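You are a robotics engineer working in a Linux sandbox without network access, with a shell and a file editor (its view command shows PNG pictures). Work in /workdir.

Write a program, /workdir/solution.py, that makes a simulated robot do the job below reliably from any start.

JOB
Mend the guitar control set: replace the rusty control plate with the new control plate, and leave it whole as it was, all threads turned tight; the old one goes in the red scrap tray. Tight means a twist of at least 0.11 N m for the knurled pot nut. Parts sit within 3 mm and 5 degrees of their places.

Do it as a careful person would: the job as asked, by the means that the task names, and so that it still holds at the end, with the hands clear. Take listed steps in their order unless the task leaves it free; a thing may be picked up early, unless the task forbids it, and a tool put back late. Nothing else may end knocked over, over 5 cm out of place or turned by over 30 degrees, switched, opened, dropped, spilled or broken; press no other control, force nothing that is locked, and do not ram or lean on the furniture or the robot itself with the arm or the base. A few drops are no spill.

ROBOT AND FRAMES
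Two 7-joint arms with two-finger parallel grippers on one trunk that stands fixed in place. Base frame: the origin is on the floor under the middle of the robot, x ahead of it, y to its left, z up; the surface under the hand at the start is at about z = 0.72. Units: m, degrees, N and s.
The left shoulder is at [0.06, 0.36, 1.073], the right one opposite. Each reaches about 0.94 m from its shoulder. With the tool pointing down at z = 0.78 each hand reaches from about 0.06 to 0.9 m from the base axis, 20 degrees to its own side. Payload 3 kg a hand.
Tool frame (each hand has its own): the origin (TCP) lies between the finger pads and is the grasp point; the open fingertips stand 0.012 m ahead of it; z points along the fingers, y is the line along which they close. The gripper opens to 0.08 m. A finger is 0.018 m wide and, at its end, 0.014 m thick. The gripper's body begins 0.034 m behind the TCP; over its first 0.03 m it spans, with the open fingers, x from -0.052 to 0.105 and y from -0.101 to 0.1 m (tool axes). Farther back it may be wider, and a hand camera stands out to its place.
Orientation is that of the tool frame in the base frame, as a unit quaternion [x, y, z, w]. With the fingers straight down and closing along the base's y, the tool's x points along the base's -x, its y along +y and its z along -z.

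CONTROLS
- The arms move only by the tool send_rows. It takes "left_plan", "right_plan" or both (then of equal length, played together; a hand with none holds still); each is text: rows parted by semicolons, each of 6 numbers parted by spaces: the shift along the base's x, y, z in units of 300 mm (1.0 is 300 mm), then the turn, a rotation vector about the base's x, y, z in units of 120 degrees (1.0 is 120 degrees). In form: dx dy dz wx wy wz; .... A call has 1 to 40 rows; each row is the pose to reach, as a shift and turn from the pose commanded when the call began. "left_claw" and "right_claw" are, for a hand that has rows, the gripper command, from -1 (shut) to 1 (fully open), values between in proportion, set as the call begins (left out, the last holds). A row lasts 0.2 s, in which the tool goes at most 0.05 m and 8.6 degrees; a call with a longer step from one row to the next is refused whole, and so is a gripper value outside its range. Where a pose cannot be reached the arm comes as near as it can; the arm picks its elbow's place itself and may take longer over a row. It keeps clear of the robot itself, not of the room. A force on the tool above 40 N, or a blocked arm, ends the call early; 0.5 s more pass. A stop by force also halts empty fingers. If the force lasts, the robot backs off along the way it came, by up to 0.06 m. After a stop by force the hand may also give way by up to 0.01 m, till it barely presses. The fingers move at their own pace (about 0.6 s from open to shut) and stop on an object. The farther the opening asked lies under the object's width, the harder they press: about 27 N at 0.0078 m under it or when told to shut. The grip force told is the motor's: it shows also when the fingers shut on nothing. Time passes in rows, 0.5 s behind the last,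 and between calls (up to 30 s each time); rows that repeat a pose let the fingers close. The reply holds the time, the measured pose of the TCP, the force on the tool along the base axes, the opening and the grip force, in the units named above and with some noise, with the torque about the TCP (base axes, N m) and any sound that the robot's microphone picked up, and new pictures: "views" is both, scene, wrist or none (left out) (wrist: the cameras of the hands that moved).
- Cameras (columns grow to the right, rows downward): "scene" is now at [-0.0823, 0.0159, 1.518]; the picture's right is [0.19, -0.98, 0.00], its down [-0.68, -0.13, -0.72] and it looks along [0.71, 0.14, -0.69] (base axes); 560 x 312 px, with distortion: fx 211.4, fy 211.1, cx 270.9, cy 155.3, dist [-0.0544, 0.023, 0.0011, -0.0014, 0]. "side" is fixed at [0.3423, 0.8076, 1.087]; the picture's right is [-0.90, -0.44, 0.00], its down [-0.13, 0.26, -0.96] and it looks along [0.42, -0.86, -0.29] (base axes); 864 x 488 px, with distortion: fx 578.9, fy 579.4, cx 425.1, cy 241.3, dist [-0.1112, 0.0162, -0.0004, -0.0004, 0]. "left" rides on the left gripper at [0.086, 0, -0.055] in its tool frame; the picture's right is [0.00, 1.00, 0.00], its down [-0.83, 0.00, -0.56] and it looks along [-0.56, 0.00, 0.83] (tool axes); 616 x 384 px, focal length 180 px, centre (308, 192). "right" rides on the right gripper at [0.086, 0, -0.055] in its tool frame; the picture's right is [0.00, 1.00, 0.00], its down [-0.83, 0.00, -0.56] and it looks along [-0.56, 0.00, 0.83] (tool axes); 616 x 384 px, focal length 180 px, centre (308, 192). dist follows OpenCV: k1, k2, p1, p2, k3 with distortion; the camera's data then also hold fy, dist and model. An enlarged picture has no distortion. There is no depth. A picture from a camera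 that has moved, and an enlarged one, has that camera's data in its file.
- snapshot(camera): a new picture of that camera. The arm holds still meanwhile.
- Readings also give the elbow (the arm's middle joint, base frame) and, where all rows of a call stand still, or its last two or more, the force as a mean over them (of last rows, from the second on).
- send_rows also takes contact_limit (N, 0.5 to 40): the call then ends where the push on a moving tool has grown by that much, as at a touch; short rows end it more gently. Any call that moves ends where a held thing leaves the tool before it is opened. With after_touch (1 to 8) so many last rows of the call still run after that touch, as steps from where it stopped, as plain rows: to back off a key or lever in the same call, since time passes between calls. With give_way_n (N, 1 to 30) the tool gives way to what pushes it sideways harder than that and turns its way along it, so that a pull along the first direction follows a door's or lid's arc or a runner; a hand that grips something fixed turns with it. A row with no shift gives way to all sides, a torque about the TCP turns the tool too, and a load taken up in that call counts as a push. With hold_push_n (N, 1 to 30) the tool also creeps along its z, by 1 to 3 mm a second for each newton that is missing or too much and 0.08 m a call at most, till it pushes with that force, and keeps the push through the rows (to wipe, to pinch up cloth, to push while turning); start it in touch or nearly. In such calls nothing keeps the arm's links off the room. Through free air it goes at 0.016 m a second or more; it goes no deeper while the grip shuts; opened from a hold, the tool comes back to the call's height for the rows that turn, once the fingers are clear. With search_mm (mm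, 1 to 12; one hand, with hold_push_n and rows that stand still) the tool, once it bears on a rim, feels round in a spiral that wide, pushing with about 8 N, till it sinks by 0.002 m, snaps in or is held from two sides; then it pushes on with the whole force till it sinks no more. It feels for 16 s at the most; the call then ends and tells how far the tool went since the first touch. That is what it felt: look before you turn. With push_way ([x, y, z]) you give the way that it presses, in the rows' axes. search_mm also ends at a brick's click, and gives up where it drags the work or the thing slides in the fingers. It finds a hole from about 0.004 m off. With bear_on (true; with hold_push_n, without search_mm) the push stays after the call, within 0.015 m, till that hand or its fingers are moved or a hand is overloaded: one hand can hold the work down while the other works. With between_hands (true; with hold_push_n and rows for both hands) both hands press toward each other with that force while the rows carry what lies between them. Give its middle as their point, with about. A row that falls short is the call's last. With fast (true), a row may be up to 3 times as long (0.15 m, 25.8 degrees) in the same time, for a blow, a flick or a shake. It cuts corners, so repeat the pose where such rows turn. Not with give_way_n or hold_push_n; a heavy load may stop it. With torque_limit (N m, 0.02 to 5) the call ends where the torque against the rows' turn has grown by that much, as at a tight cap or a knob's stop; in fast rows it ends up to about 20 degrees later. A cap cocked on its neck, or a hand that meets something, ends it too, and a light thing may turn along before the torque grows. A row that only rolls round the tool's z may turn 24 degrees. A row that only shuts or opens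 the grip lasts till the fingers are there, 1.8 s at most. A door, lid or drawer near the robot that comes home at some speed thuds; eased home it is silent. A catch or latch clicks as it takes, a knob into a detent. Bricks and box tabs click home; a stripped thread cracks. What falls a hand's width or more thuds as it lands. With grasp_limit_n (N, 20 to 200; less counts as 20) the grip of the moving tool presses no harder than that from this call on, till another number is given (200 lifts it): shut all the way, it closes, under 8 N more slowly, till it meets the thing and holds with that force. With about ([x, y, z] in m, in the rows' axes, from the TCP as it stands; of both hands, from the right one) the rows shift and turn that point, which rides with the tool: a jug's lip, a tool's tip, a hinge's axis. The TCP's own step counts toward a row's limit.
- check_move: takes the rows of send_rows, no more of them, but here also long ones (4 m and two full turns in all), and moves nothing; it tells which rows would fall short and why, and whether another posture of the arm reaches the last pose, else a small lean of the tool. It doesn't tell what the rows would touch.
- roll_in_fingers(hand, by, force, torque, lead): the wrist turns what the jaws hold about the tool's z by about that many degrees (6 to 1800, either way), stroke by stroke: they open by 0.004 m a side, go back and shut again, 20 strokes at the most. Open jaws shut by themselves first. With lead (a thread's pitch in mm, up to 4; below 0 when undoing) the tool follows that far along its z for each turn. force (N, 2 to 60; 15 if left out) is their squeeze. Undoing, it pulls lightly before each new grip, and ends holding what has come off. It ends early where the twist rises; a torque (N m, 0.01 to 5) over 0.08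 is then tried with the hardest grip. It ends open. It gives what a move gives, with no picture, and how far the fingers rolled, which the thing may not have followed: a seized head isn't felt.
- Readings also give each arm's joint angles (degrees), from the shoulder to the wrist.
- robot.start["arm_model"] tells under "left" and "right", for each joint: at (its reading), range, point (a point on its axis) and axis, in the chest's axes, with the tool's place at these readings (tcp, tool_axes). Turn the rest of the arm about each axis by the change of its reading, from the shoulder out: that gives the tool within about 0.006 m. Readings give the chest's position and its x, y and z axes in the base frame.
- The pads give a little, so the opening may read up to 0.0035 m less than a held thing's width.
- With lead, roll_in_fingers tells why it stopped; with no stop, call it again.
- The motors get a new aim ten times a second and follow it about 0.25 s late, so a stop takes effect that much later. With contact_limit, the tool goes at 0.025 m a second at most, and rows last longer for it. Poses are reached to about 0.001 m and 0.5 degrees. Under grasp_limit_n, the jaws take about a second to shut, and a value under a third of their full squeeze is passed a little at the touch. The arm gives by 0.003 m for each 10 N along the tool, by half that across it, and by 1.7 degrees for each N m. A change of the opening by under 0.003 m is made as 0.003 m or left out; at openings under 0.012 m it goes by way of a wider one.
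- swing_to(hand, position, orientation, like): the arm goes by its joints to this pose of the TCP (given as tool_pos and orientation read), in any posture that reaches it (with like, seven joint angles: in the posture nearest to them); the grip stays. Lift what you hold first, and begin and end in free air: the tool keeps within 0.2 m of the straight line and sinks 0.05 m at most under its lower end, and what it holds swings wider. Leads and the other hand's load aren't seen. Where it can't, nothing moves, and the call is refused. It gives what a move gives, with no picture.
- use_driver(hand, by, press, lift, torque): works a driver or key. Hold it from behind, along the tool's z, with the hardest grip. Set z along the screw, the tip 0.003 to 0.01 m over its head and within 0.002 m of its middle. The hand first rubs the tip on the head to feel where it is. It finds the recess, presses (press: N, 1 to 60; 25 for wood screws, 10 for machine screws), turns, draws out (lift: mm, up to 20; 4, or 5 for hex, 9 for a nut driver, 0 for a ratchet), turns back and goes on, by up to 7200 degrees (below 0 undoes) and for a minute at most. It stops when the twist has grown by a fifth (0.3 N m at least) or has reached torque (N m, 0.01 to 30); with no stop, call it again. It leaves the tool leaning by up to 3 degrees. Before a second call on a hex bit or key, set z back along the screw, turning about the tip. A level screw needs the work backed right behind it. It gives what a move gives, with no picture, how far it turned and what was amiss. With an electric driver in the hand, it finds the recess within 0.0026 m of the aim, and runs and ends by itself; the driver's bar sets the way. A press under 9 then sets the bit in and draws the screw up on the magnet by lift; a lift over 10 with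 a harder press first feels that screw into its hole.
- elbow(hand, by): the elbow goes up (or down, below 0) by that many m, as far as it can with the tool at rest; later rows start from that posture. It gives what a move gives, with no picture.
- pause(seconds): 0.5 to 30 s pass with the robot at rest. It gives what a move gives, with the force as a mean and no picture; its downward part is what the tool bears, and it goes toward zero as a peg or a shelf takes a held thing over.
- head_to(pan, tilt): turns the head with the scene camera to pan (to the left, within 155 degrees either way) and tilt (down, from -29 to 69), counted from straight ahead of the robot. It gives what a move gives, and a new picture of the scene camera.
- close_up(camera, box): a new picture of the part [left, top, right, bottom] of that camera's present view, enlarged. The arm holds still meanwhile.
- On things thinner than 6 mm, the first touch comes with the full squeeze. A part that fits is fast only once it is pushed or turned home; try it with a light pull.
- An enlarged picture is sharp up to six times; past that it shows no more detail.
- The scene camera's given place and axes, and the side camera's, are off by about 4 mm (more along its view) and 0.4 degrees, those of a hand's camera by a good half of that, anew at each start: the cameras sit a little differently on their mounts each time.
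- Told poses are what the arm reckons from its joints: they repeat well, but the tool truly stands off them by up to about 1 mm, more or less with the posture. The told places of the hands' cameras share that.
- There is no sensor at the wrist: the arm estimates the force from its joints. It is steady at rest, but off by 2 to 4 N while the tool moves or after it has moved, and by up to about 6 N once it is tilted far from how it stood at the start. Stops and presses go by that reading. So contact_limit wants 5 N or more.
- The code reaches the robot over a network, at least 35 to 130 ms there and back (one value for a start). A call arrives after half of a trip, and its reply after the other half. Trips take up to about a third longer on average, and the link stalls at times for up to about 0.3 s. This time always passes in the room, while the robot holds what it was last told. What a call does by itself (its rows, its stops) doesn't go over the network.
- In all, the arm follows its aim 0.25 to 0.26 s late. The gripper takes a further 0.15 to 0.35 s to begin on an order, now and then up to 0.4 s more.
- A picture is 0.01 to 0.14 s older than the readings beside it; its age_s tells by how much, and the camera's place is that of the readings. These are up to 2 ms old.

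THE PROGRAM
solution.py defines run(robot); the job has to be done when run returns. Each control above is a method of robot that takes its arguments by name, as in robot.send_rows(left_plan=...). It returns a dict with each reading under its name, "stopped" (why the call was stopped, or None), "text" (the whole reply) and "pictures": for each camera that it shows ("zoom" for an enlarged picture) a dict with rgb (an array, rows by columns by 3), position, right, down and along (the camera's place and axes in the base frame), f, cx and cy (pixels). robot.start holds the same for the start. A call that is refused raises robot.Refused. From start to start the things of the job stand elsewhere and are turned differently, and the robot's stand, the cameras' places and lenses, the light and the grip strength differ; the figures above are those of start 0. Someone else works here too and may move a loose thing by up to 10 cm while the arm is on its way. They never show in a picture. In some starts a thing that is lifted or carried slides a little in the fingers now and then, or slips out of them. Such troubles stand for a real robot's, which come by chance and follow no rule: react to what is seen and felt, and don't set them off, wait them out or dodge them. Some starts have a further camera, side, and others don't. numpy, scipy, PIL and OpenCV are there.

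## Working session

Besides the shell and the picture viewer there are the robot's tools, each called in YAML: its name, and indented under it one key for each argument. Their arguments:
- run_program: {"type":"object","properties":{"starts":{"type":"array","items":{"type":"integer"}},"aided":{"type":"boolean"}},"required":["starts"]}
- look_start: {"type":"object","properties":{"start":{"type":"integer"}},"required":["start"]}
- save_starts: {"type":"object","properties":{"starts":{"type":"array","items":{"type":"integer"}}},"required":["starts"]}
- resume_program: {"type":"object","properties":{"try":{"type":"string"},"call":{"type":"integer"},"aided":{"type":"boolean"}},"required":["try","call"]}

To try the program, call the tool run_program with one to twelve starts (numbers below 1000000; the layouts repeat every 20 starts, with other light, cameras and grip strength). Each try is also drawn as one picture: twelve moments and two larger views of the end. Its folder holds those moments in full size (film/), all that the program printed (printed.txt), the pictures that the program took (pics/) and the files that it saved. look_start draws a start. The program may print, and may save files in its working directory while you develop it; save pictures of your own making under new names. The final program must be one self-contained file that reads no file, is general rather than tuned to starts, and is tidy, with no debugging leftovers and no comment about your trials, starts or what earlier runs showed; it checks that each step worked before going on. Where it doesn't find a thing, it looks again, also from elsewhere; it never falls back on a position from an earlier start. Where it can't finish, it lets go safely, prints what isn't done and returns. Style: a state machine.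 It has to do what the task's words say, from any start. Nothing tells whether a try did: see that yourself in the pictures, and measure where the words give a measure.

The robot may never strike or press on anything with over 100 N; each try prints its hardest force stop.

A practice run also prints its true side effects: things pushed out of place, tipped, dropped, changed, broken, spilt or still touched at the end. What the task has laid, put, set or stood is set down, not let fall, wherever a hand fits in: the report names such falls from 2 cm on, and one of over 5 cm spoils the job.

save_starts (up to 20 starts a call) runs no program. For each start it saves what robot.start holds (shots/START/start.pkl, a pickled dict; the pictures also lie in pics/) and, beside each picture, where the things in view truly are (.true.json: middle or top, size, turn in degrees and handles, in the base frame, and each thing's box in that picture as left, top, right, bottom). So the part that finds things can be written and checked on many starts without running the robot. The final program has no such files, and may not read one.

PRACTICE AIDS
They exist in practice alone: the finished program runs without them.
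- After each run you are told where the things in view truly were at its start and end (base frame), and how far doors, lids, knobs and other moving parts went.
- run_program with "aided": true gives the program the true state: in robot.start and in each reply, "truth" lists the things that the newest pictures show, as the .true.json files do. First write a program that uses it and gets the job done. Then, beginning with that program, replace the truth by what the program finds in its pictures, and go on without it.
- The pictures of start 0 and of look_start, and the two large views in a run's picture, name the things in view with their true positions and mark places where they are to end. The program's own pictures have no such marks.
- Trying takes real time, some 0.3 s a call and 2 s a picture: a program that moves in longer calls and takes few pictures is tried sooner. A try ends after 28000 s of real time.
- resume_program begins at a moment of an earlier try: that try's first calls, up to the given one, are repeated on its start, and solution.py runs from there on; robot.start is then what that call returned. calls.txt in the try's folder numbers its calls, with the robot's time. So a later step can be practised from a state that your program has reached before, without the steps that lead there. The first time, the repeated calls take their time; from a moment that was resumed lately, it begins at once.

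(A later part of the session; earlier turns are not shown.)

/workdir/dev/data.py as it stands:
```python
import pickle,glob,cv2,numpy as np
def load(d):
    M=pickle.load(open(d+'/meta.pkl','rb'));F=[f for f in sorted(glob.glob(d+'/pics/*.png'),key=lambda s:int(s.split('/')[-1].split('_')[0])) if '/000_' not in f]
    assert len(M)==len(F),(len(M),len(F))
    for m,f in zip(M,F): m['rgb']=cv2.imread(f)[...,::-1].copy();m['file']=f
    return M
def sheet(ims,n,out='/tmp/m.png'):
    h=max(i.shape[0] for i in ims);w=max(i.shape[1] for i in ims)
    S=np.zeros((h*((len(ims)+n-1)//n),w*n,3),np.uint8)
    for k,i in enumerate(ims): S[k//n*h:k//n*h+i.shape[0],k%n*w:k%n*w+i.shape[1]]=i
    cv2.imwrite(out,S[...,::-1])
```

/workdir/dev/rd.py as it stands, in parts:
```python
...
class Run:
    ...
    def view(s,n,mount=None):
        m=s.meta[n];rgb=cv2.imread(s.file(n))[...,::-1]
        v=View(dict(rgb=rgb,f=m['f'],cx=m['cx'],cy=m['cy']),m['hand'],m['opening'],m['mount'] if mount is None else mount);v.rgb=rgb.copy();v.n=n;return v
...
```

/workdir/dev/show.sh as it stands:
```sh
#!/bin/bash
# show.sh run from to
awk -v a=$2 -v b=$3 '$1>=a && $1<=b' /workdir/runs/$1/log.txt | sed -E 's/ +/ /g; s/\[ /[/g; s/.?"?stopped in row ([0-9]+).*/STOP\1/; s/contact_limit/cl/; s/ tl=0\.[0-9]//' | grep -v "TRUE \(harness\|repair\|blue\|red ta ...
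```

```bash
cd /workdir/dev && cat rd.py; ls /workdir/runs | tail -20; for s in 2 4 10 7 0 19 9 11; do echo "#### $s"; grep -E "DROP|SETBACK" /workdir/runs/028_start$s/log.txt | cut -c1-110 | head -30; done
```

```text
import pickle,glob,json,os,sys
exec(open('/workdir/dev/src/a_head.py').read()+open('/workdir/dev/src/b_vision.py').read())
from data import sheet
np.set_printoptions(precision=2,suppress=True,linewidth=200)
def rundir(r): return f'/workdir/runs/{r}'
class Run:
    def __init__(s,r):
        s.d=rundir(r);D=pickle.load(open(s.d+'/meta.pkl','rb'));s.meta={m['n']:m for m in D['meta'] if 'hand' in m};s.files=dict(zip([m['n'] for m in D['meta']],[f for f in sorted(glob.glob(s.d+'/pics/*.png'),key=lambda f:int(f.split('/')[-1].split('_')[0])) if '/000_' not in f]));s.fits=D['fits'];s.snap=D['snap']
    def file(s,n): return s.files[n]
    def view(s,n,mount=None):
        m=s.meta[n];rgb=cv2.imread(s.file(n))[...,::-1]
        v=View(dict(rgb=rgb,f=m['f'],cx=m['cx'],cy=m['cy']),m['hand'],m['opening'],m['mount'] if mount is None else mount);v.rgb=rgb.copy();v.n=n;return v
def draw(v,shape,pose,col=(0,255,0),im=None):
    im=v.rgb.copy() if im is None else im
    pts,_=visible_edges(v,shape,pose)
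    for u in v.project(pose[:3]+turn_of(pose).apply(pts)): cv2.circle(im,tuple(int(round(a*8)) for a in u),5,col,-1,cv2.LINE_AA,3)
    cv2.putText(im,str(v.n),(3,14),0,.5,(255,255,0),1)
    return im
def P(p): return np.r_[np.array(p[:3])*1000,p[3:]]
027_start12
027_start13
027_start14
027_start15
027_start16
027_start17
027_start18
027_start3
027_start5
027_start8
028_start0
028_start10
028_start11
028_start19
028_start2
028_start4
028_start7
028_start9
029_start6
029_start9
#### 2
  64  103.9 DROP middle knob
 128  208.1 DROP outer nut
 130  210.4 !! SETBACK park the right hand was stopped on its way
 191  310.9 DROP middle nut
 193  313.0 !! SETBACK park the right hand was stopped on its way
 241  395.0 !! SETBACK pick_up the left hand was stopped on its way
 253  416.8 !! SETBACK pick_up the right hand was stopped on its way
 264  434.9 !! SETBACK pick_up the right hand was stopped on its way
 274  452.7 !! SETBACK pick_up the left hand was stopped on its way
 283  470.2 !! SETBACK pick_up the middle nut is not where it was
 339  560.2 DROP new plate
 341  562.8 !! SETBACK pick_up the new plate is not in the fingers
 359  589.9 !! SETBACK pick_up the new plate is not in the fingers
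 381  622.9 DROP new plate
 383  626.1 !! SETBACK fit_plate the left hand was stopped on its way
 401  652.8 !! SETBACK pick_up the new plate is not where it was
 422  684.1 !! SETBACK pick_up the left hand was stopped on its way
 430  692.9 !! SETBACK pick_up the left hand was stopped on its way
 437  700.8 !! SETBACK pick_up the left hand was stopped on its way
#### 4
 199  332.1 DROP middle nut
 201  334.3 !! SETBACK park the left hand was stopped on its way
 260  428.3 DROP new plate
 262  431.1 !! SETBACK fit_plate the left hand was stopped on its way
 281  466.6 !! SETBACK pick_up the right hand was stopped on its way
 285  471.8 !! SETBACK pick_up the right hand was stopped on its way
 289  476.9 !! SETBACK pick_up the right hand was stopped on its way
 293  482.3 !! SETBACK pick_up the right hand fell short of its aim
 297  487.5 !! SETBACK pick_up the right hand was stopped on its way
 301  492.6 !! SETBACK pick_up the right hand was stopped on its way
#### 10
  40   73.1 DROP outer knob
  42   75.4 !! SETBACK park the right hand was stopped on its way
 188  333.6 DROP middle nut
 190  336.1 !! SETBACK park the right hand was stopped on its way
 251  433.6 DROP new plate
 253  436.7 !! SETBACK fit_plate the left hand was stopped on its way
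 271  463.2 !! SETBACK pick_up the new plate is not in the fingers
 283  482.1 !! SETBACK pick_up the new plate is not in the fingers
 296  506.4 !! SETBACK pick_up the new plate is not in the fingers
 311  528.7 !! SETBACK pick_up the new plate is not where it was
 327  559.2 !! SETBACK pick_up the left hand was stopped on its way
 331  564.0 !! SETBACK pick_up the left hand was stopped on its way
#### 7
 123  211.8 DROP outer nut
 125  213.9 !! SETBACK park the left hand was stopped on its way
 192  328.9 DROP middle nut
 194  331.3 !! SETBACK park the left hand was stopped on its way
 231  390.7 DROP rusty plate
 233  393.7 !! SETBACK scrap_plate the right hand was stopped on its way
 251  423.4 !! SETBACK pick_up the rusty plate is not where it was
 270  457.8 !! SETBACK pick_up the rusty plate is not where it was
 288  486.7 !! SETBACK pick_up the rusty plate is not where it was
 310  523.1 !! SETBACK pick_up the rusty plate is not where it was
 328  552.5 !! SETBACK pick_up the rusty plate is not where it was
 346  581.8 !! SETBACK pick_up the rusty plate is not where it was
#### 0
  55   92.0 DROP middle knob
 219  373.2 !! SETBACK pick_up the rusty plate is not in the fingers
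 222  377.4 !! SETBACK scrap_plate the rusty plate is not seen in the fingers
 224  378.5 !! SETBACK scrap_plate the rusty plate is not seen in the fingers
 226  380.4 DROP rusty plate
 228  383.6 !! SETBACK park the left hand was stopped on its way
 250  418.6 DROP rusty plate
 252  421.3 !! SETBACK scrap_plate the left hand was stopped on its way
 285  481.8 !! SETBACK pick_up the rusty plate is not where it was
 306  517.2 !! SETBACK pick_up the right hand was stopped on its way
 312  526.3 !! SETBACK pick_up the right hand was stopped on its way
 320  537.6 !! SETBACK pick_up the right hand was stopped on its way
 328  549.0 !! SETBACK pick_up the right hand was stopped on its way
#### 19
  58   98.7 DROP middle knob
  60  100.9 !! SETBACK park the right hand was stopped on its way
 187  330.7 DROP middle nut
 189  333.1 !! SETBACK park the right hand was stopped on its way
 285  497.6 DROP outer nut
 287  500.0 !! SETBACK start_nut the right hand was stopped on its way
 332  568.8 DROP outer nut
 334  571.0 !! SETBACK start_nut the right hand was stopped on its way
 353  596.7 !! SETBACK pick_up the outer nut is not where it was
 371  623.5 !! SETBACK pick_up the outer nut is not where it was
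 383  641.8 !! SETBACK pick_up the outer nut is not where it was
 399  664.1 !! SETBACK pick_up the outer nut is not where it was
 416  690.0 !! SETBACK pick_up the outer nut is not where it was
 433  715.7 !! SETBACK pick_up the outer nut is not where it was
#### 9
  38   67.8 DROP outer knob
  40   70.0 !! SETBACK pull_knob the outer knob is not in the fingers
  59   98.9 !! SETBACK park the right hand was stopped on its way
  85  138.9 DROP outer knob
  87  141.3 !! SETBACK park the right hand was stopped on its way
 109  179.5 !! SETBACK pull_knob the holder is not where it was
 129  214.0 DROP outer knob
 131  216.7 !! SETBACK park the right hand was stopped on its way
 150  246.8 !! SETBACK pull_knob the holder is not where it was
 187  307.7 !! SETBACK find the holder is not to be seen
 224  378.1 !! SETBACK find the holder is not to be seen
 261  448.4 !! SETBACK find the holder is not to be seen
 298  518.5 !! SETBACK find the holder is not to be seen
 335  588.2 !! SETBACK find the holder is not to be seen
 372  657.0 !! SETBACK find the holder is not to be seen
#### 11
  39   69.3 DROP outer knob
  41   71.5 !! SETBACK park the right hand was stopped on its way
  71  118.1 DROP outer knob
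  73  120.5 !! SETBACK park the right hand was stopped on its way
  93  151.3 DROP middle knob
  95  153.6 !! SETBACK park the right hand was stopped on its way
 163  268.9 DROP outer nut
 165  271.2 !! SETBACK park the right hand was stopped on its way
 229  382.4 DROP middle nut
 231  384.7 !! SETBACK park the right hand was stopped on its way
 510  851.4 DROP outer knob
 512  853.8 !! SETBACK park the right hand was stopped on its way
```

```bash
cd /workdir/dev && ./show.sh 028_start4 240 301 210
```

```text
 240 397.2 r 32 [0. 0. -32. 0. 0. 0.] {'cl': 5} -> [593.3 -129.2 745.2] h=0.1 w=32.6 g=27.3 F=[-0.7, 0.4, 0.3] Mz=-0.01 STOP12
 241 398.4 r 1 [0. 0. 0. 0. 0. 0.] o=43 -> [593.4 -129.2 745.2] h=0.1 w=42.7 g=0.1 F=[-0.6, 0.4, 0.2] Mz=-0.02 
 242 400.1 r 5 [0. 0. 40. -0. -0. 0.] -> [593. -128.9 785.5] h=0.1 w=42.7 g=0.1 F=[-0.1, 0.0, -0.5] Mz=0.04 
 243 400.1 TRUE rusty control plate [0.598, -0.13, 0.734] -180.0 0
 243 400.1 fit PLATE [243] q=0.80 [597.7 -129.4 733. 0. 0. -179.9] d [0.8 -0.2 0. 0. 0. -0.4] 
 243 400.1 == pick_up new plate
 244 402.2 r 7 [0. 0. 90.5 -0. -0. 0. ] -> [592.9 -129. 876.2] h=0.1 w=42.7 g=0.0 F=[1.7, 0.5, -0.1] Mz=-0.09 
 245 405.2 r 12 [-172.9 -321. 123.8 0.3 0. -0.1] o=80 -> [419.9 -450.4 999.4] h=0.1 w=79.7 g=0.1 F=[-0.2, 1.5, -0.4] Mz=-0.19 
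 246 406.4 l 1 [0. 0. 0. 0. 0. 0.] o=47 -> [419.9 449.8 1000.1] h=-0.2 w=47.0 g=0.1 F=[-0.1, -1.0, -0.9] Mz=0.04 
 247 409.8 l 14 [125.3 -189.1 -174.1 -0.8 0.7 -89.4] -> [545.5 260.7 826.2] h=-89.7 tl=1.2 w=47.0 g=0.0 F=[0.3, 0.2, -0.2] Mz=-0.05 
 248 410.9 l 3 [-0.3 0. -30.9 -0.1 -0.2 0.1] -> [544.2 260.8 795.3] h=-89.7 w=47.0 g=0.1 F=[0.9, -0.6, -0.4] Mz=-0.06 
 249 410.9 fit PLATE [249] q=0.88 [544.9 264.6 737.7 -1. -0. -89.8] d [-0.1 -0.1 0. 0. 0. -0.2] 
 250 412.3 l 3 [0.8 -0.2 0. 0.3 0.2 -0.1] -> [545.3 260.9 795.1] h=-89.6 w=47.0 g=0.0 F=[0.8, -0.3, 0.6] Mz=-0.01 
 251 415.1 l 11 [-0.3 -0.3 -42.8 -0.2 0.2 -0.2] {'cl': 9} -> [545.5 260.2 752.4] h=-89.6 tl=1.5 w=47.0 g=0.0 F=[-0.5, -1.9, 0.6] Mz=0.15 
 252 418.3 l 15 [0. 0. -15. 0. 0. 0.] {'cl': 5} -> [546. 260.1 742. ] h=-89.7 tl=1.3 w=47.0 g=0.0 F=[0.8, -0.7, 1.3] Mz=0.11 STOP14
 253 419.1 l 1 [0. 0. 3.3 0. 0. 0. ] -> [545.5 260.1 745.6] h=-89.7 tl=1.3 w=47.0 g=0.0 F=[0.7, -0.1, 0.0] Mz=0.01 
 254 420.3 l 3 [-0.5 0.5 0. -0.2 -0.3 -0.1] -> [545. 260.2 745.5] h=-89.7 w=47.0 g=0.1 F=[0.6, -0.7, -0.1] Mz=0.08 
 255 420.3 fit PLATE [255] q=0.86 [545.1 263.6 737.7 -1. -0. -89.7] d [0.2 -1. 0. 0. 0. 0. ] 
 256 422.1 l 1 [0. 0. 0. 0. 0. 0.] o=0 {'grasp_limit_n': 200} -> [545.1 260.2 745.5] h=-89.7 w=33.0 g=26.6 F=[0.7, -0.6, 0.0] Mz=0.08 
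 257 424.6 l 9 [0. 0. 35. 0. 0. 0.] -> [545.2 260.7 780. ] h=-89.7 w=33.0 g=27.1 F=[0.7, -1.1, -1.0] Mz=0.02 
 257 424.6 == fit_plate new plate
 258 424.6 TRUE new control plate [0.545, 0.265, 0.774] -90.0 0
 258 424.6 fit PLATE [258] q=0.86 [545.3 265.4 773. -1.3 0. -89.6] d [0.1 1.3 0.8 -0.3 0.1 0.2] 
 259 426.5 l 5 [0. 0. 46. 0. 0. 0.] -> [544.8 260.2 826.1] h=-89.7 w=33.0 g=26.7 F=[0.5, -0.6, -2.7] Mz=-0.04 
 260 428.3 l 6 [-17.3 -130. 0.2 -0. -0.8 -0.5] -> [527. 130.7 827. ] h=-90.5 w=33.0 g=26.7 F=[-0.2, -0.5, -2.1] Mz=0.04 
 260 428.3 DROP new plate
 261 429.4 l 1 [0. 0. 0. 0. 0. 0.] o=47 -> [527.2 130.8 826.9] h=-90.5 w=46.9 g=0.0 F=[0.0, -0.7, -1.6] Mz=0.03 
 262 431.1 l 1 [0. 0. 0. 0. 0. 0.] o=0 -> [527.2 130.8 826.9] h=-90.5 w=0.0 g=13.8 F=[0.1, -0.8, -1.7] Mz=0.05 
 262 431.1 !! SETBACK fit_plate the left hand was stopped on its way
 262 431.1 == recover new plate
 263 431.9 l 1 [0. 0. 0. 0. 0. 0.] -> [527.2 130.8 826.9] h=-90.5 w=0.0 g=14.3 F=[0.0, -0.7, -1.4] Mz=0.04 
 264 433.1 l 1 [0. 0. 0. 0. 0. 0.] o=10 -> [527.2 130.8 826.9] h=-90.5 w=9.9 g=0.1 F=[-0.1, -0.6, -1.7] Mz=0.05 
 264 433.1 == find new plate
 264 433.1 - search new plate 
 265 436.5 l 14 [-39.7 4.9 77.1 0.1 0.5 90.2] -> [487.8 135.4 903. ] h=-0.3 w=9.9 g=0.1 F=[-0.3, 0.0, 0.1] Mz=0.16 
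 266 436.5 TRUE new control plate [0.53, 0.135, 0.743] -91.0 35
 266 436.5 cand [266] ['0.39 [471.5 59.5 729. -95. ]', '0.39 [473.5 103.5 729. 95. ]', '0.38 [471.5 185.5 729. 95. ]']
 267 440.2 l 11 [33. 18.9 1. 0.2 -0.4 -70. ] -> [521. 154.5 904.7] h=-70.2 w=9.9 g=0.0 F=[0.1, -0.4, -0.9] Mz=0.05 
 268 440.2 cand [268] ['0.36 [521.5 133.5 729. -100. ]', '0.32 [473.5 203.5 729. -90. ]', '0.30 [473.5 165.5 729. 95. ]']
 269 445.5 l 19 [-3.6 -36.3 -0.7 -0.2 0.4 129.9] -> [517.2 118.2 903.7] h=59.6 w=9.9 g=0.2 F=[0.2, 0.5, -0.3] Mz=0.2 
 270 445.5 cand [270] ['0.39 [525.5 149.5 729. -95. ]', '0.34 [473.5 217.5 729. 95. ]', '0.33 [473.5 53.5 729. -95. ]']
 270 445.5 - search new plate 
 271 449.1 l 10 [-29.7 17.5 0.3 0. 0.1 -59.9] -> [487.8 136. 903.7] h=-0.1 w=9.9 g=0.0 F=[0.4, 0.1, -0.4] Mz=0.07 
 272 449.1 cand [272] ['0.74 [561.5 59.5 729. -90. ]', '0.68 [561.5 87.5 729. -90. ]', '0.64 [563.5 31.5 729. -90. ]']
 273 451.6 l 5 [73.7 -76.5 -54.7 0.1 -0.3 -0.2] -> [560.8 59.5 848.9] h=-0.5 w=9.9 g=0.1 F=[-0.5, 0.6, -0.8] Mz=0.12 
 275 455.0 l 14 [0.7 -0. 0.1 0. 0.2 -89.9] -> [562.2 59.4 849.7] h=-90.2 w=9.9 g=0.0 F=[0.1, -0.3, 0.5] Mz=0.12 
 276 455.0 fit PLATE [274, 276] q=0.46 [567.3 56.4 715.2 -0.9 -0. -92.1] d [5.8 -3.1 -13.8 -0.9 -0. -2.1] 
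 276 455.0 == pick_up new plate
 277 456.9 l 4 [0. 0. 26.3 0. -0. -0. ] -> [561.5 58.7 875.6] h=-90.0 w=9.9 g=0.0 F=[-0.3, -0.7, -0.5] Mz=0.04 
 278 460.3 l 14 [-141.5 391.3 124.4 -0.3 0. 90. ] o=80 -> [420.2 449.9 1000.4] h=-0.2 w=80.0 g=0.1 F=[0.4, -0.6, 0.3] Mz=0.04 
 279 461.4 r 1 [0. 0. 0. 0. 0. 0.] o=47 -> [420.3 -450. 999.4] h=0.1 w=46.7 g=0.0 F=[-0.2, 0.4, -0.1] Mz=0.07 
 280 465.4 r 16 [147. 502.4 -173.4 -3.7 5.5 87.7] -> [566.9 52.3 825.5] h=87.8 tl=6.2 w=46.7 g=0.0 F=[1.1, 0.5, 0.2] Mz=-0.13 
 281 466.6 r 4 [0.4 0.1 -52.7 0.1 -0.1 0.2] -> [568.4 52.2 783.3] h=88.3 tl=6.1 w=46.6 g=0.0 F=[-0.6, 0.4, 1.4] Mz=-0.06 ['stops so far: 1, the hardest at 40 N', STOP4
 281 466.6 !! SETBACK pick_up the right hand was stopped on its way
 281 466.6 == recover new plate
 282 467.3 r 1 [0. 0. 0. 0. 0. 0.] -> [568.3 52.2 783.4] h=88.3 tl=6.2 w=46.7 g=0.1 F=[-0.3, 0.2, 0.1] Mz=-0.07 ['stops so far: 1, the hardest at 40 N']
 283 469.7 r 9 [0. 0. 42.6 0. 0. 0. ] -> [567.8 52.4 825.8] h=88.3 tl=6.2 w=46.7 g=0.1 F=[0.0, 0.9, 0.0] Mz=-0.07 ['stops so far: 1, the hardest at 40 N']
 283 469.7 == pick_up new plate
 284 470.6 r 1 [0. 0. 0. 0. 0. 0.] o=47 -> [567.8 52.4 825.7] h=88.3 tl=6.2 w=46.7 g=0.0 F=[-0.1, 0.8, 0.1] Mz=-0.07 ['stops so far: 1, the hardest at 40 N']
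 285 471.8 r 4 [-0.5 -0. -52.9 0.1 -0.1 -0.3] -> [569.2 51.9 783.4] h=88.3 tl=6.1 w=46.6 g=0.2 F=[0.2, 1.8, 0.8] Mz=0.02 ['stops so far: 2, the hardest at 40 N', STOP4
 285 471.8 !! SETBACK pick_up the right hand was stopped on its way
 285 471.8 == recover new plate
 286 472.6 r 1 [0. 0. 0. 0. 0. 0.] -> [569.3 51.6 783. ] h=88.3 tl=6.2 w=46.7 g=0.1 F=[0.7, 1.0, -0.6] Mz=0.01 ['stops so far: 2, the hardest at 40 N']
 287 475.0 r 9 [0. 0. 43. 0. 0. 0.] -> [569. 51.9 825.9] h=88.3 tl=6.2 w=46.7 g=0.0 F=[0.7, 2.2, -1.2] Mz=0.0 ['stops so far: 2, the hardest at 40 N']
 287 475.0 == pick_up new plate
 288 475.8 r 1 [0. 0. 0. 0. 0. 0.] o=47 -> [569. 52. 825.9] h=88.3 tl=6.2 w=46.7 g=0.2 F=[0.7, 2.3, -1.3] Mz=0.0 ['stops so far: 2, the hardest at 40 N']
 289 476.9 r 4 [-1.7 0.4 -53.1 0.1 -0.1 -0.3] -> [567.8 52.4 783.5] h=88.3 tl=6.1 w=46.6 g=0.0 F=[-0.1, 1.4, 0.4] Mz=-0.07 ['stops so far: 3, the hardest at 40 N', STOP3
 289 476.9 !! SETBACK pick_up the right hand was stopped on its way
 289 476.9 == recover new plate
 290 477.7 r 1 [0. 0. 0. 0. 0. 0.] -> [568.2 52.1 783.5] h=88.1 tl=6.3 w=46.7 g=0.0 F=[0.0, 1.2, 0.5] Mz=-0.05 ['stops so far: 3, the hardest at 40 N']
 291 480.1 r 9 [0. 0. 42.5 0. 0. 0. ] -> [568.2 51.5 825.8] h=88.1 tl=6.2 w=46.7 g=0.0 F=[0.7, 0.4, -0.6] Mz=-0.05 ['stops so far: 3, the hardest at 40 N']
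 291 480.1 == pick_up new plate
 292 480.9 r 1 [0. 0. 0. 0. 0. 0.] o=47 -> [568.1 51.8 825.9] h=88.3 tl=6.2 w=46.7 g=0.0 F=[0.7, 0.5, -0.6] Mz=-0.05 ['stops so far: 3, the hardest at 40 N']
 293 482.3 r 4 [-0.8 0.6 -53.1 0.1 -0.3 -0.3] -> [569.9 52.9 782.8] h=87.8 tl=5.8 w=46.2 g=0.2 F=[-3.1, -4.1, 19.1] Mz=-0.19 ['stops so far: 3, the hardest at 40 N']
 293 482.3 !! SETBACK pick_up the right hand fell short of its aim
 293 482.3 == recover new plate
 294 483.1 r 1 [0. 0. 0. 0. 0. 0.] -> [569.9 53. 782.8] h=87.8 tl=5.8 w=46.2 g=0.1 F=[-2.9, -3.8, 19.0] Mz=-0.19 ['stops so far: 3, the hardest at 40 N']
 295 485.5 r 9 [0. 0. 43.2 0. 0. 0. ] -> [567. 52.5 815.3] h=87.9 tl=6.2 w=46.7 g=0.0 F=[-0.4, 0.4, -1.0] Mz=0.0 ['stops so far: 3, the hardest at 40 N']
 295 485.5 == pick_up new plate
 296 486.3 r 1 [0. 0. 0. 0. 0. 0.] o=47 -> [567. 52.6 815.3] h=87.9 tl=6.2 w=46.7 g=0.0 F=[-0.4, 0.2, -1.1] Mz=-0.01 ['stops so far: 3, the hardest at 40 N']
 297 487.5 r 4 [0.3 -0.2 -42.5 0.2 0.2 0. ] -> [568.1 51.2 783.1] h=87.9 tl=6.2 w=46.7 g=0.0 F=[-0.5, 0.8, 1.8] Mz=-0.05 ['stops so far: 4, the hardest at 40 N', STOP3
 297 487.5 !! SETBACK pick_up the right hand was stopped on its way
 297 487.5 == recover new plate
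 298 488.2 r 1 [0. 0. 0. 0. 0. 0.] -> [568.1 51.2 783.2] h=87.9 tl=6.2 w=46.7 g=0.0 F=[-0.4, 0.7, 1.7] Mz=-0.05 ['stops so far: 4, the hardest at 40 N']
 299 490.6 r 9 [0. 0. 42.8 0. 0. 0. ] -> [568.2 51.6 826.1] h=87.9 tl=6.1 w=46.7 g=0.0 F=[-0.9, -0.2, 0.2] Mz=-0.18 ['stops so far: 4, the hardest at 40 N']
 299 490.6 == pick_up new plate
 300 491.5 r 1 [0. 0. 0. 0. 0. 0.] o=47 -> [568.2 51.7 826.1] h=87.9 tl=6.2 w=46.7 g=0.0 F=[-0.7, -0.1, 0.1] Mz=-0.19 ['stops so far: 4, the hardest at 40 N']
 301 492.6 r 4 [-0.9 0.7 -53.3 0.2 0.2 0. ] -> [567.5 52.8 783.2] h=87.9 tl=6.2 w=46.7 g=0.1 F=[0.7, 1.5, 2.6] Mz=-0.03 ['stops so far: 5, the hardest at 40 N', STOP3
 301 492.6 !! SETBACK pick_up the right hand was stopped on its way
 301 492.6 == give_up new plate
 301 492.6 == recover 
```

```bash
cd /workdir/dev && cat slips.py; ls /workdir/runs/028_start4; ls /workdir/runs/028_start4/film; cat data.py | head -40
```

```text
import sys,re,glob
for d in sorted(glob.glob('/workdir/runs/'+sys.argv[1]+'*')):
    w0=None;st='';out=[];gs=[]
    for l in open(d+'/log.txt'):
        if '==' in l: st=l.split('==')[1].strip()
        m=re.search(r' w=([\d.]+) g=([\d.]+)',l)
        if not m: continue
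        w,g=float(m[1]),float(m[2])
        if g>10 and w>5: gs.append(g)
        if ' o=' in l: w0=w if g>10 else None; continue
        if w0 and abs(w-w0)>0.35: out.append(f"   {l.split()[0]} {st} {w0}->{w} "+re.sub(r' +',' ',l.split('->')[0][14:]));w0=w
    print(d.split('/')[-1],'grip',sorted(gs)[len(gs)//2] if gs else '');print('\n'.join(out))
calls.txt
film
film.png
log.txt
meta.pkl
pics
printed.txt
solution.py
00_0s.png
01_23s.png
02_52s.png
03_75s.png
04_101s.png
05_129s.png
06_167s.png
07_209s.png
08_267s.png
09_332s.png
10_415s.png
11_502s.png
import pickle,glob,cv2,numpy as np
def load(d):
    M=pickle.load(open(d+'/meta.pkl','rb'));F=[f for f in sorted(glob.glob(d+'/pics/*.png'),key=lambda s:int(s.split('/')[-1].split('_')[0])) if '/000_' not in f]
    assert len(M)==len(F),(len(M),len(F))
    for m,f in zip(M,F): m['rgb']=cv2.imread(f)[...,::-1].copy();m['file']=f
    return M
def sheet(ims,n,out='/tmp/m.png'):
    h=max(i.shape[0] for i in ims);w=max(i.shape[1] for i in ims)
    S=np.zeros((h*((len(ims)+n-1)//n),w*n,3),np.uint8)
    for k,i in enumerate(ims): S[k//n*h:k//n*h+i.shape[0],k%n*w:k%n*w+i.shape[1]]=i
    cv2.imwrite(out,S[...,::-1])
```

```bash
cd /workdir/dev && python3 slips.py 027 2>&1 | grep -v "undo_nut\|tighten_nut" | cut -c1-150 | head -50; for r in 027_start3 027_start12 027_start18; do echo "## $r"; n=$(grep -m1 SETBACK /workdir/runs/$r/log.txt | awk '{print $1}'); ./show.sh $r $((n-3)) $((n)) 200 | grep -v "==\|fit "; done
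```

```text
027_start12 grip 23.0
   483 fit_knob outer knob 19.0->0.0  r 5 [ 0. 0. 48.5 -0. 0. -0. ] 
027_start13 grip 36.0
027_start14 grip 22.0
   38 pull_knob outer knob 19.2->18.8  r 10 [ 0. 0. 20. 0. 0. 0.] 
027_start15 grip 36.0
027_start16 grip 32.0
   276 start_nut outer nut 14.4->14.0  r 23 [ 0.4 0.6 -7. -0.1 0.4 165.8] 
027_start17 grip 24.1
027_start18 grip 23.0
   58 park middle knob 19.0->0.0  r 6 [-75.6 53. 0.4 0.1 0. -0.3] 
027_start3 grip 24.0
   196 scrap_plate rusty plate 32.8->32.0  r 14 [ 3.3 -197.3 4.6 -0.1 -0.2 -89.4] 
   235 fit_plate new plate 32.8->0.0  l 5 [ 0. 0. 45.2 0. 0. 0. ] 
027_start5 grip 36.7
   286 start_nut outer nut 14.1->13.7  r 15 [ 0. 0. -15. 0. 0. 0.] {'contact_limit': 6} 
   375 start_nut middle nut 14.8->14.4  l 12 [ 0. 0. -0.6 0. 0. -270. ] 
027_start8 grip 38.1
## 027_start3
 232 400.9 l 1 [0. 0. 0. 0. 0. 0.] o=0 {'grasp_limit_n': 200} -> [694.5 160.7 745.9] h=-89.7 w=32.8 g=23.7 F=[-0.2, -0.9, -1.5] Mz=0.0 
 233 403.3 l 9 [0. 0. 35. 0. 0. 0.] -> [694.4 160.3 780.8] h=-89.7 w=32.8 g=23.4 F=[1.0, 0.0, -2.4] Mz=-0.06 
 234 403.3 TRUE new control plate [0.695, 0.164, 0.774] -90.0 1
 235 404.6 l 5 [0. 0. 45.2 0. 0. 0. ] -> [694.5 160.5 826.7] h=-89.7 w=0.0 g=18.8 F=[0.3, -0.1, -0.3] Mz=0.03 [STOP4
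 235 404.6 !! SETBACK fit_plate the left hand was stopped on its way
## 027_start12
 249 438.3 l 3 [0.5 -0.2 0. -0.1 1.2 -0. ] -> [633.6 -31.3 807.4] h=-89.7 tl=1.6 w=33.1 g=23.0 F=[1.0, 1.6, -1.8] Mz=0.13 
 250 439.5 l 3 [0.5 0. -0.3 -0.2 -0.1 0. ] -> [634.5 -31.3 807.3] h=-89.7 tl=1.7 w=33.1 g=23.4 F=[0.9, 1.4, -1.0] Mz=0.14 
 251 440.8 l 3 [-0.4 0. -4.8 0.2 -0.1 -0. ] {'cl': 9} -> [634.6 -31.3 802.2] h=-89.7 tl=1.7 w=33.1 g=23.1 F=[0.0, 2.1, -2.0] Mz=0.11 
 252 443.2 l 14 [0. 0. -14. 0. 0. 0.] {'cl': 5} -> [634. -31.8 796.2] h=-89.7 tl=1.5 w=33.1 g=22.7 F=[0.8, -0.5, -1.7] Mz=0.1 STOP9
 252 443.2 !! SETBACK fit_plate the new plate does not pass the shafts
## 027_start18
 55 91.2 r 1 [0. 0. 0. 0. 0. 0.] o=0 {'grasp_limit_n': 200} -> [635.4 -34.4 794.2] h=0.6 w=19.0 g=23.4 F=[-0.3, 0.8, 0.0] Mz=0.03 
 56 93.8 r 10 [0. 0. 20. 0. 0. 0.] -> [634.8 -33.9 814.2] h=0.6 w=19.0 g=22.7 F=[-0.2, 0.0, -0.2] Mz=-0.18 ['heard: pop']
 56 93.8 - free_spot middle knob
 57 95.0 r 3 [0. 0. 11.8 -0. 0. -0. ] -> [634.8 -33.9 825.6] h=0.6 w=19.0 g=23.1 F=[-0.6, 0.8, 0.4] Mz=-0.06 
 58 96.6 r 6 [-75.6 53. 0.4 0.1 0. -0.3] -> [559.6 19. 826.1] h=0.1 w=0.0 g=18.1 F=[-0.1, 0.5, -0.9] Mz=-0.04 [STOP6
 58 96.6 !! SETBACK park the right hand was stopped on its way
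```

```bash
cd /workdir/dev && python3 - <<'E'
from rd import *
R=Run('028_start4');ims=[R.view(n).rgb for n in (266,268)]
R=Run('028_start10');ns=[n for n in R.meta if 253<n<270][:2];ims+=[R.view(n).rgb for n in ns]
R=Run('028_start7');ns=[n for n in R.meta if 233<n<270][:1];ims+=[R.view(n).rgb for n in ns]
R=Run('028_start0');ns=[n for n in R.meta if 252<n<290][:1];ims+=[R.view(n).rgb for n in ns]
sheet(ims,2)
E
```

```text
(no output)
```

View /tmp/m.png

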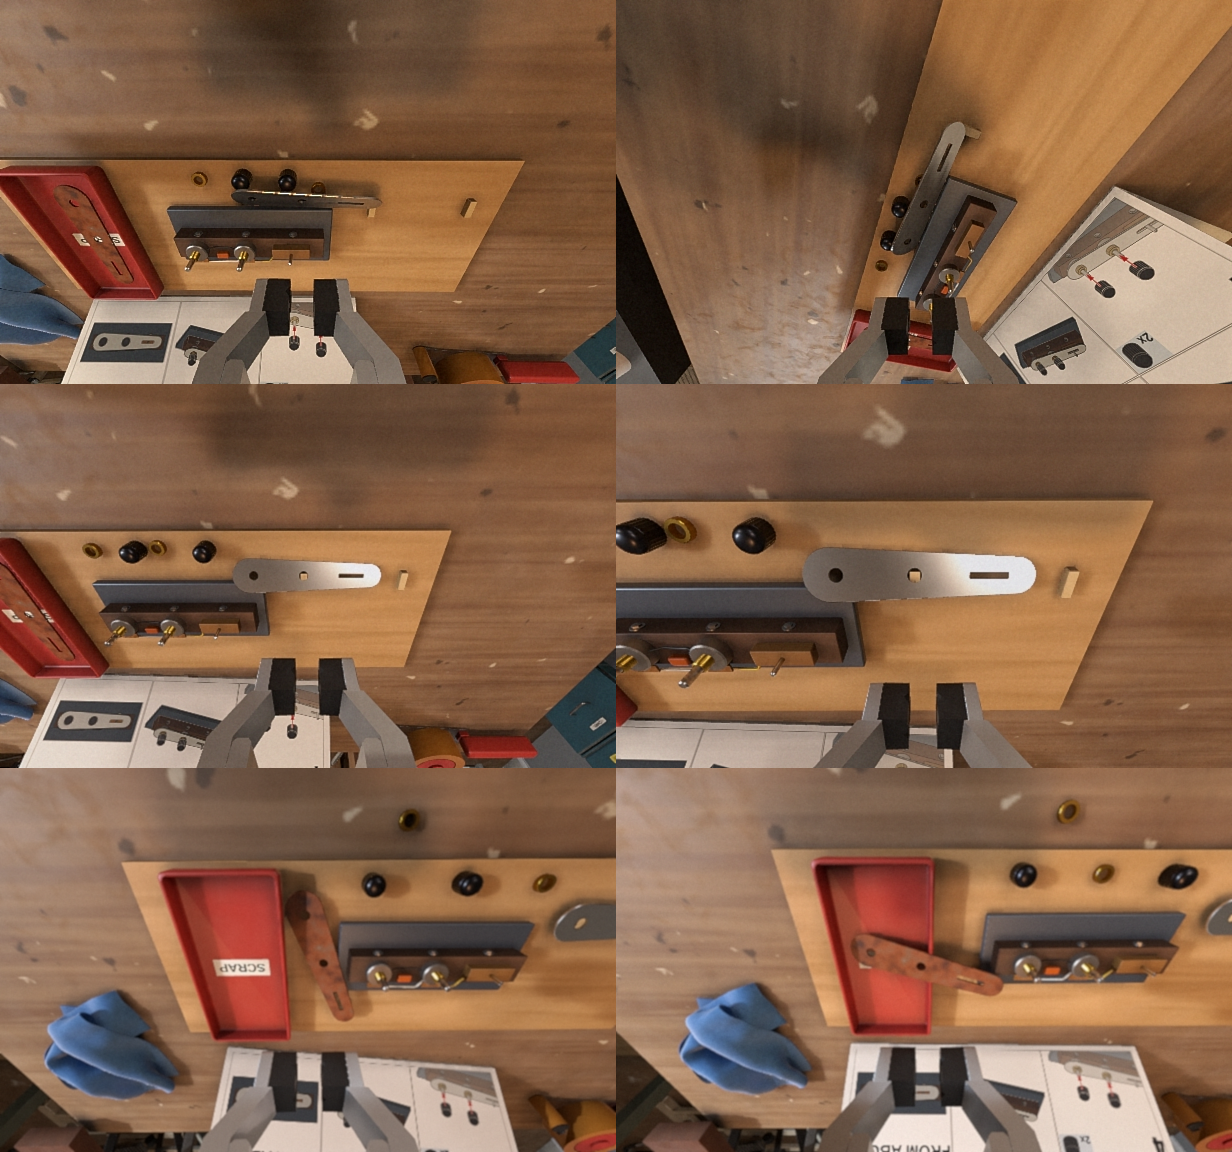

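```bash
cd /workdir/dev && f() { ./show.sh "$@" | sed -E 's/ Mz=[-0-9.]+//; s/\[.stops so far[^]]*\]?//' ; }; f 028_start2 226 264 150 | grep -v " - \|== rec" | grep -E "TRUE|fit|STOP|SETB|cl|==" ; echo ------; f 028_start10 256 296 150 | grep -E "TRUE|fit|STOP|SETB|o=0"; echo -----; f 028_start0 208 226 150
```

```text
 234 381.0 fit HOLDER [226, 228, 230, 232, 234] q=0.82 [585.2 -30.7 729. 0. 0. -90.2] d [-0.7 1.3 0. 0. 0. 0.3] [0.6 1.1 1.2 -0.1 -0. -0. ]
 234 381.0 fit HOLDER [226, 228, 230, 232, 234] q=0.85 [585.2 -30.7 729. 0. 0. -90.2] d [0. -0. 0. 0. 0. -0.] [0.7 1.2 1.2 -0.1 -0.1 -0. ]
 234 381.0 fit HOLDER [226, 228, 230, 232, 234] q=0.85 [585.2 -30.8 729. 0. 0. -90.2] d [0. -0. 0. 0. 0. -0.] [0.9 1.3 1.4 -0. -0.2 0. ]
 239 391.9 fit NUT [239] q=0.81 [559.2 -33.2 739.5 0. 0. 0. ] d [0.1 -0.5 0. 0. 0. 0. ] 
 241 395.0 l 11 [0.1 0.1 -43. 0. -0.1 0.1] {'cl': 9} -> [558.8 -33.5 782.9] h=-15.1 tl=19.8 w=27.8 g=0.2 F=[-0.9, -1.3, 3.4] STOP7
 241 395.0 !! SETBACK pick_up the left hand was stopped on its way
 243 398.1 == pick_up middle nut
 250 412.7 fit NUT [250] q=0.44 [562.2 -33.6 739.5 0. 0. 0.1] d [3. -0.4 0. 0. 0. 0. ] 
 253 416.8 r 11 [0.1 -0.1 -43.3 -0.3 0.2 0.2] {'cl': 9} -> [562.4 -33.4 784.8] h=179.7 w=28.3 g=0.3 F=[-0.6, -1.5, 0.3] STOP6
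 253 416.8 !! SETBACK pick_up the right hand was stopped on its way
 255 420.0 == pick_up middle nut
 260 429.4 fit NUT [260] q=0.97 [559. -33.1 739.5 0. 0. 0. ] d [-3.2 0.5 0. 0. 0. -0.1] 
 264 434.9 r 11 [-0.3 0.7 -43.7 -0.2 0.3 -0.3] {'cl': 9} -> [558.7 -32.7 781.3] h=-0.0 tl=20.3 w=28.1 g=0.1 F=[-1.0, -0.9, 0.7] STOP7
 264 434.9 !! SETBACK pick_up the right hand was stopped on its way
------
 257 442.0 TRUE new control plate [0.637, 0.163, 0.737] -91.0 25
 261 448.2 fit PLATE [259, 261] q=0.59 [635.7 163.2 736.2 0.4 -1.8 268.4] d [-2.5 -2.4 7.2 0.4 -1.8 183.4] 
 264 451.8 fit PLATE [264] q=0.51 [636.1 163.2 736.2 0.4 -1.8 268.5] d [0.4 0. 0. 0. 0. 0.1] 
 268 460.4 l 15 [0. 0. -15. 0. 0. 0.] {'cl': 5} -> [635.8 159.2 741.6] h=-91.1 tl=1.7 w=47.0 g=0.0 F=[-0.4, -1.1, 0.9] STOP12
 270 461.2 fit PLATE [270] q=0.45 [635.9 162.9 736.2 0.4 -1.8 269.1] d [-0.2 -0.2 0. 0. 0. 0.6] 
 271 463.2 l 1 [0. 0. 0. 0. 0. 0.] o=0 {'grasp_limit_n': 200} -> [639.6 159.4 748.7] h=-90.8 tl=1.9 w=21.7 g=34.8 F=[5.8, 0.1, 4.8] 
 271 463.2 !! SETBACK pick_up the new plate is not in the fingers
 277 471.9 TRUE new control plate [0.633, 0.163, 0.737] -91.0 25
 277 471.9 TRUE knurled pot nut [0.603, 0.008, 0.732] 145.0 0
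 277 471.9 TRUE knurled pot nut [0.607, -0.061, 0.732] 68.0 0
 277 471.9 TRUE knurled control knob [0.605, 0.058, 0.739] -90.0 0
 277 471.9 TRUE knurled control knob [0.606, -0.015, 0.739] -66.0 0
 277 471.9 TRUE rusty control plate [0.693, -0.178, 0.734] -179.0 0
 277 471.9 TRUE red scrap tray [0.693, -0.179, 0.74] -89.0 0
 277 471.9 fit PLATE [277] q=0.44 [634.8 164.4 736.2 0.4 -1.8 269.1] d [-1.1 1.5 0. 0. 0. 0. ] 
 280 479.5 l 15 [0. 0. -15. 0. 0. 0.] {'cl': 5} -> [634.6 161.1 741.5] h=-90.7 tl=1.9 w=46.7 g=0.1 F=[-0.8, -1.3, 0.0] STOP13
 282 480.4 fit PLATE [282] q=0.42 [634.8 162.7 736.2 0.4 -1.8 269.6] d [-0. -1.6 0. 0. 0. 0.5] 
 283 482.1 l 1 [0. 0. 0. 0. 0. 0.] o=0 {'grasp_limit_n': 200} -> [637.7 161.1 748.6] h=-90.3 tl=2.0 w=21.7 g=34.5 F=[2.7, 0.5, 7.3] 
 283 482.1 !! SETBACK pick_up the new plate is not in the fingers
 289 490.8 TRUE new control plate [0.631, 0.163, 0.737] -91.0 25
 289 490.8 TRUE knurled pot nut [0.602, 0.008, 0.732] 145.0 0
 289 490.8 TRUE knurled pot nut [0.606, -0.061, 0.732] 68.0 0
 289 490.8 TRUE knurled control knob [0.604, 0.058, 0.739] -89.0 0
 289 490.8 TRUE knurled control knob [0.604, -0.015, 0.739] -65.0 0
 289 490.8 fit PLATE [289] q=0.41 [632.7 163.3 736.2 0.4 -1.8 269.4] d [-2.1 0.5 0. 0. 0. -0.1] 
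 292 498.4 l 15 [0. 0. -15. 0. 0. 0.] {'cl': 5} -> [633.1 160.2 741.5] h=-90.5 tl=1.6 w=46.7 g=0.1 F=[-2.1, -0.5, 0.8] STOP13
 295 500.5 fit PLATE [295] q=0.40 [632.9 162.9 736.2 0.4 -1.8 269.8] d [0.2 -0.4 0. 0. 0. 0.3] 
 296 506.4 l 1 [0. 0. 0. 0. 0. 0.] o=0 {'grasp_limit_n': 200} -> [634.3 158.8 744.6] h=-90.3 tl=2.1 w=24.1 g=34.8 F=[3.4, -2.0, -0.3] 
 296 506.4 !! SETBACK pick_up the new plate is not in the fingers
-----
 208 353.6 l 5 [0. 0. 45.2 0. 0. 0. ] -> [658.6 120.7 825.7] h=0.0 w=47.3 g=0.1 F=[0.6, -0.3, -0.7] 
 209 357.2 l 15 [76.6 -3.7 1.9 5.9 6.5 -89.9] -> [735.6 117.5 827.8] h=-90.3 tl=8.2 w=47.3 g=0.0 F=[0.2, 0.6, 0.1] 
 210 357.2 fit HOLDER [210] q=0.81 [735.3 120.6 729. 0. 0. -89.8] d [0.1 -0.4 0. 0. 0. 0.3] 
 211 358.8 l 3 [-0.3 -0.9 0. -0.2 -0.3 0.4] -> [734.9 116.5 828.4] h=-89.9 tl=8.0 w=47.3 g=0.1 F=[0.8, 0.6, -0.8] 
 212 359.9 l 3 [0.4 0.1 -0.6 -0. 0.1 0.1] -> [735.9 116.7 827.1] h=-89.9 tl=8.0 w=47.3 g=0.0 F=[0.8, 0.2, -0.2] 
 213 362.8 l 11 [-0.6 -0.1 -42.5 -0. 0.1 0.1] {'cl': 9} -> [735.1 116.3 785.5] h=-89.9 tl=7.9 w=47.3 g=0.0 F=[0.7, 0.6, 2.1] 
 214 366.4 l 15 [0. 0. -15. 0. 0. 0.] {'cl': 5} -> [735.1 116.3 770. ] h=-89.9 tl=8.0 w=47.3 g=0.1 F=[0.7, 1.0, 1.9] 
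 215 367.4 l 2 [0. 0. 7.6 0. 0. 0. ] -> [735. 116.2 777.4] h=-89.9 tl=8.0 w=47.3 g=0.1 F=[0.8, 0.7, 0.1] 
 216 368.6 l 3 [0.3 0.4 0. -0. 0.1 0.1] -> [735. 117. 777.5] h=-89.9 tl=8.0 w=47.3 g=0.1 F=[0.8, 0.5, 0.6] 
 217 369.9 l 3 [0.3 -0.4 -0.1 -0. 0.1 0.1] -> [735.2 116.1 777.4] h=-89.5 tl=8.0 w=47.3 g=0.0 F=[0.3, 1.2, 0.9] 
 218 371.6 l 1 [0. 0. 0. 0. 0. 0.] o=0 {'grasp_limit_n': 200} -> [735.2 116.1 777.4] h=-89.5 tl=8.0 w=32.9 g=26.7 F=[0.4, 1.1, 1.0] 
 219 373.2 l 9 [0. 0. 35. 0. 0. 0.] -> [735.5 116.7 801.7] h=-89.5 tl=7.8 w=22.9 g=0.0 F=[0.6, 1.0, -0.7] [STOP7
 219 373.2 !! SETBACK pick_up the rusty plate is not in the fingers
 219 373.2 == recover rusty plate
 220 374.8 l 1 [0. 0. 0. 0. 0. 0.] -> [735.3 116.8 800.6] h=-89.5 tl=7.8 w=5.7 g=27.4 F=[1.2, 0.2, -2.1] 
 221 377.4 l 6 [0. 0. 25.4 0. 0. 0. ] -> [735. 116.1 826.8] h=-89.5 tl=7.9 w=5.6 g=27.0 F=[1.3, 1.4, -14.6] 
 221 377.4 == scrap_plate rusty plate
 222 377.4 TRUE rusty control plate [0.735, 0.118, 0.796] -90.0 4
 222 377.4 fit PLATE [222] q=0.24 [736.9 119.1 813.3 0. -8.4 -88.2] d [1.8 -1.5 -6.1 0.1 -8.4 1.7] 
 222 377.4 !! SETBACK scrap_plate the rusty plate is not seen in the fingers
 222 377.4 == recover rusty plate
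 223 378.5 l 1 [0. 0. 0. 0. 0. 0.] -> [735.2 116.5 827.1] h=-89.5 tl=7.9 w=5.6 g=27.5 F=[0.7, 1.1, -14.4] 
 223 378.5 == scrap_plate rusty plate
 224 378.5 TRUE rusty control plate [0.735, 0.118, 0.797] -91.0 4
 224 378.5 fit PLATE [224] q=0.23 [737.1 120.9 816.4 -0. 6.1 -88.6] d [1.8 -0.1 -3.3 0. 6.2 1.2] 
 224 378.5 !! SETBACK scrap_plate the rusty plate is not seen in the fingers
 224 378.5 == recover rusty plate
 225 379.6 l 1 [0. 0. 0. 0. 0. 0.] -> [735.1 116.6 827. ] h=-89.5 tl=7.9 w=5.6 g=26.7 F=[1.0, 1.2, -14.7] 
 225 379.6 == park rusty plate
 225 379.6 - free_spot rusty plate
 226 380.4 l 1 [-2.2 0.1 1.1 -0.1 -0. 1.5] -> [733.2 116.8 827.5] h=-87.9 tl=8.0 w=5.6 g=26.6 F=[0.5, 1.4, -13.3] 
 226 380.4 DROP rusty plate
```

```bash
cd /workdir/dev && f() { ./show.sh "$@" | sed -E 's/ Mz=[-0-9.]+//; s/\[.stops so far[^]]*\]?//' ; }; f 028_start19 334 372 150 | grep -E "TRUE|fit|STOP|SETB|cand|==" ; echo -----; f 028_start7 236 270 150 | grep -E "TRUE|fit|STOP|SETB|cand|=="
```

```text
 334 571.0 !! SETBACK start_nut the right hand was stopped on its way
 334 571.0 == recover outer nut
 336 573.0 == find outer nut
 338 574.7 TRUE knurled pot nut [0.628, -0.081, 0.732] 93.0 180
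 338 574.7 cand [338] ['0.59 [628. -80.6 729. 0. ]', '0.21 [581.8 18.1 729. 0. ]', '0.20 [485.2 -166.7 729. 0. ]']
 342 579.9 fit NUT [340, 342] q=0.76 [628. -80.4 729. 0. 0. -0. ] d [-0. 0.2 0. 0. 0. -0. ] 
 342 579.9 == pick_up outer nut
 346 586.6 fit NUT [346] q=0.46 [627.6 -80.5 729. 0. 0. -0. ] d [-0.4 -0.1 0. 0. 0. 0. ] 
 350 594.6 r 15 [0. 0. -15. 0. 0. 0.] {'cl': 5} -> [627.5 -80.3 743.6] h=-0.0 tl=20.0 w=27.9 g=0.0 F=[-0.9, -1.3, 0.0] STOP10
 353 596.7 fit NUT [353] q=0.29 [627.5 -80.5 729. 0. 0. -0.1] d [-0.1 -0.1 0. 0. 0. -0.1] 
 353 596.7 !! SETBACK pick_up the outer nut is not where it was
 353 596.7 == recover outer nut
 355 601.7 == find outer nut
 357 603.3 cand [357] ['0.60 [628.8 -80.7 729. 0. ]', '0.22 [582.6 18. 729. 0. ]', '0.21 [485.3 -166.8 729. 0. ]']
 361 608.8 fit NUT [359, 361] q=0.80 [627.8 -80.3 729. 0. 0. 0.1] d [-0.9 0.3 0. 0. 0. 0.1] 
 361 608.8 == pick_up outer nut
 365 614.8 fit NUT [365] q=0.56 [627.2 -80.4 729. 0. 0. 0.1] d [-0.7 -0.1 0. 0. 0. 0. ] 
 368 621.5 r 15 [0. 0. -15. 0. 0. 0.] {'cl': 5} -> [626.8 -81. 742.9] h=0.3 tl=9.9 w=27.9 g=0.1 F=[-1.3, 1.7, -1.4] STOP10
 371 623.5 fit NUT [371] q=0.32 [628. -80.4 729. 0. 0. 0.1] d [0.9 0. 0. 0. 0. -0. ] 
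 371 623.5 !! SETBACK pick_up the outer nut is not where it was
 371 623.5 == recover outer nut
-----
 237 398.1 TRUE rusty control plate [0.741, -0.039, 0.739] -159.0 12
 237 398.1 cand [237] ['0.41 [753.3 -34.8 729. -160. ]', '0.37 [723.3 -46.8 729. -160. ]', '0.34 [623.3 21.2 729. 95. ]']
 239 401.6 cand [239] ['0.33 [751.3 -32.8 729. 30. ]', '0.29 [725.3 -44.8 729. -160. ]', '0.27 [625.3 15.2 729. 90. ]']
 241 406.9 cand [241] ['0.44 [743.3 -40.8 729. -160. ]', '0.32 [715.3 -50.8 729. -160. ]', '0.30 [769.3 -56.8 729. 175. ]']
 243 410.4 cand [243] ['0.78 [783.3 -172.8 729. 5. ]', '0.78 [723.3 -174.8 729. 175. ]', '0.67 [755.3 -174.8 729. 5. ]']
 247 416.5 fit PLATE [245, 247] q=0.40 [776.6 -165. 733.6 0.4 -0.3 2.8] d [-6.7 7.7 4.6 0.4 -0.3 -2.2] 
 247 416.5 == pick_up rusty plate
 251 423.4 fit PLATE [251] q=0.36 [772.9 -163.2 733.6 0.4 -0.3 1.9] d [-3.7 1.8 0. 0. 0. -0.9] 
 251 423.4 !! SETBACK pick_up the rusty plate is not where it was
 251 423.4 == recover rusty plate
 253 426.5 == find rusty plate
 256 433.5 cand [256] ['0.47 [872.6 -91. 729. 85. ]', '0.41 [876.6 -63. 729. 85. ]', '0.40 [868.6 -119. 729. -100. ]']
 258 437.2 cand [258] ['0.48 [876.6 -91. 729. 85. ]', '0.43 [872.6 -119. 729. 85. ]', '0.40 [880.6 -63. 729. 85. ]']
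 260 442.5 cand [260] ['0.49 [874.6 -89. 729. 85. ]', '0.41 [878.6 -61. 729. 85. ]', '0.41 [870.6 -117. 729. 85. ]']
 262 446.0 cand [262] ['0.67 [726.6 -165. 729. -180. ]', '0.64 [780.6 -165. 729. 0. ]', '0.61 [870.6 -103. 729. -100. ]']
 266 451.9 fit PLATE [264, 266] q=0.39 [725.8 -163.2 729.7 -0.1 -0.2 -182.4] d [-0.8 1.8 0.7 -0.1 -0.2 -2.4] 
 266 451.9 == pick_up rusty plate
 270 457.8 fit PLATE [270] q=0.35 [726. -165.1 729.7 -0.1 -0.2 -182.7] d [0.3 -1.9 0. 0. 0. -0.3] 
 270 457.8 !! SETBACK pick_up the rusty plate is not where it was
 270 457.8 == recover rusty plate
```

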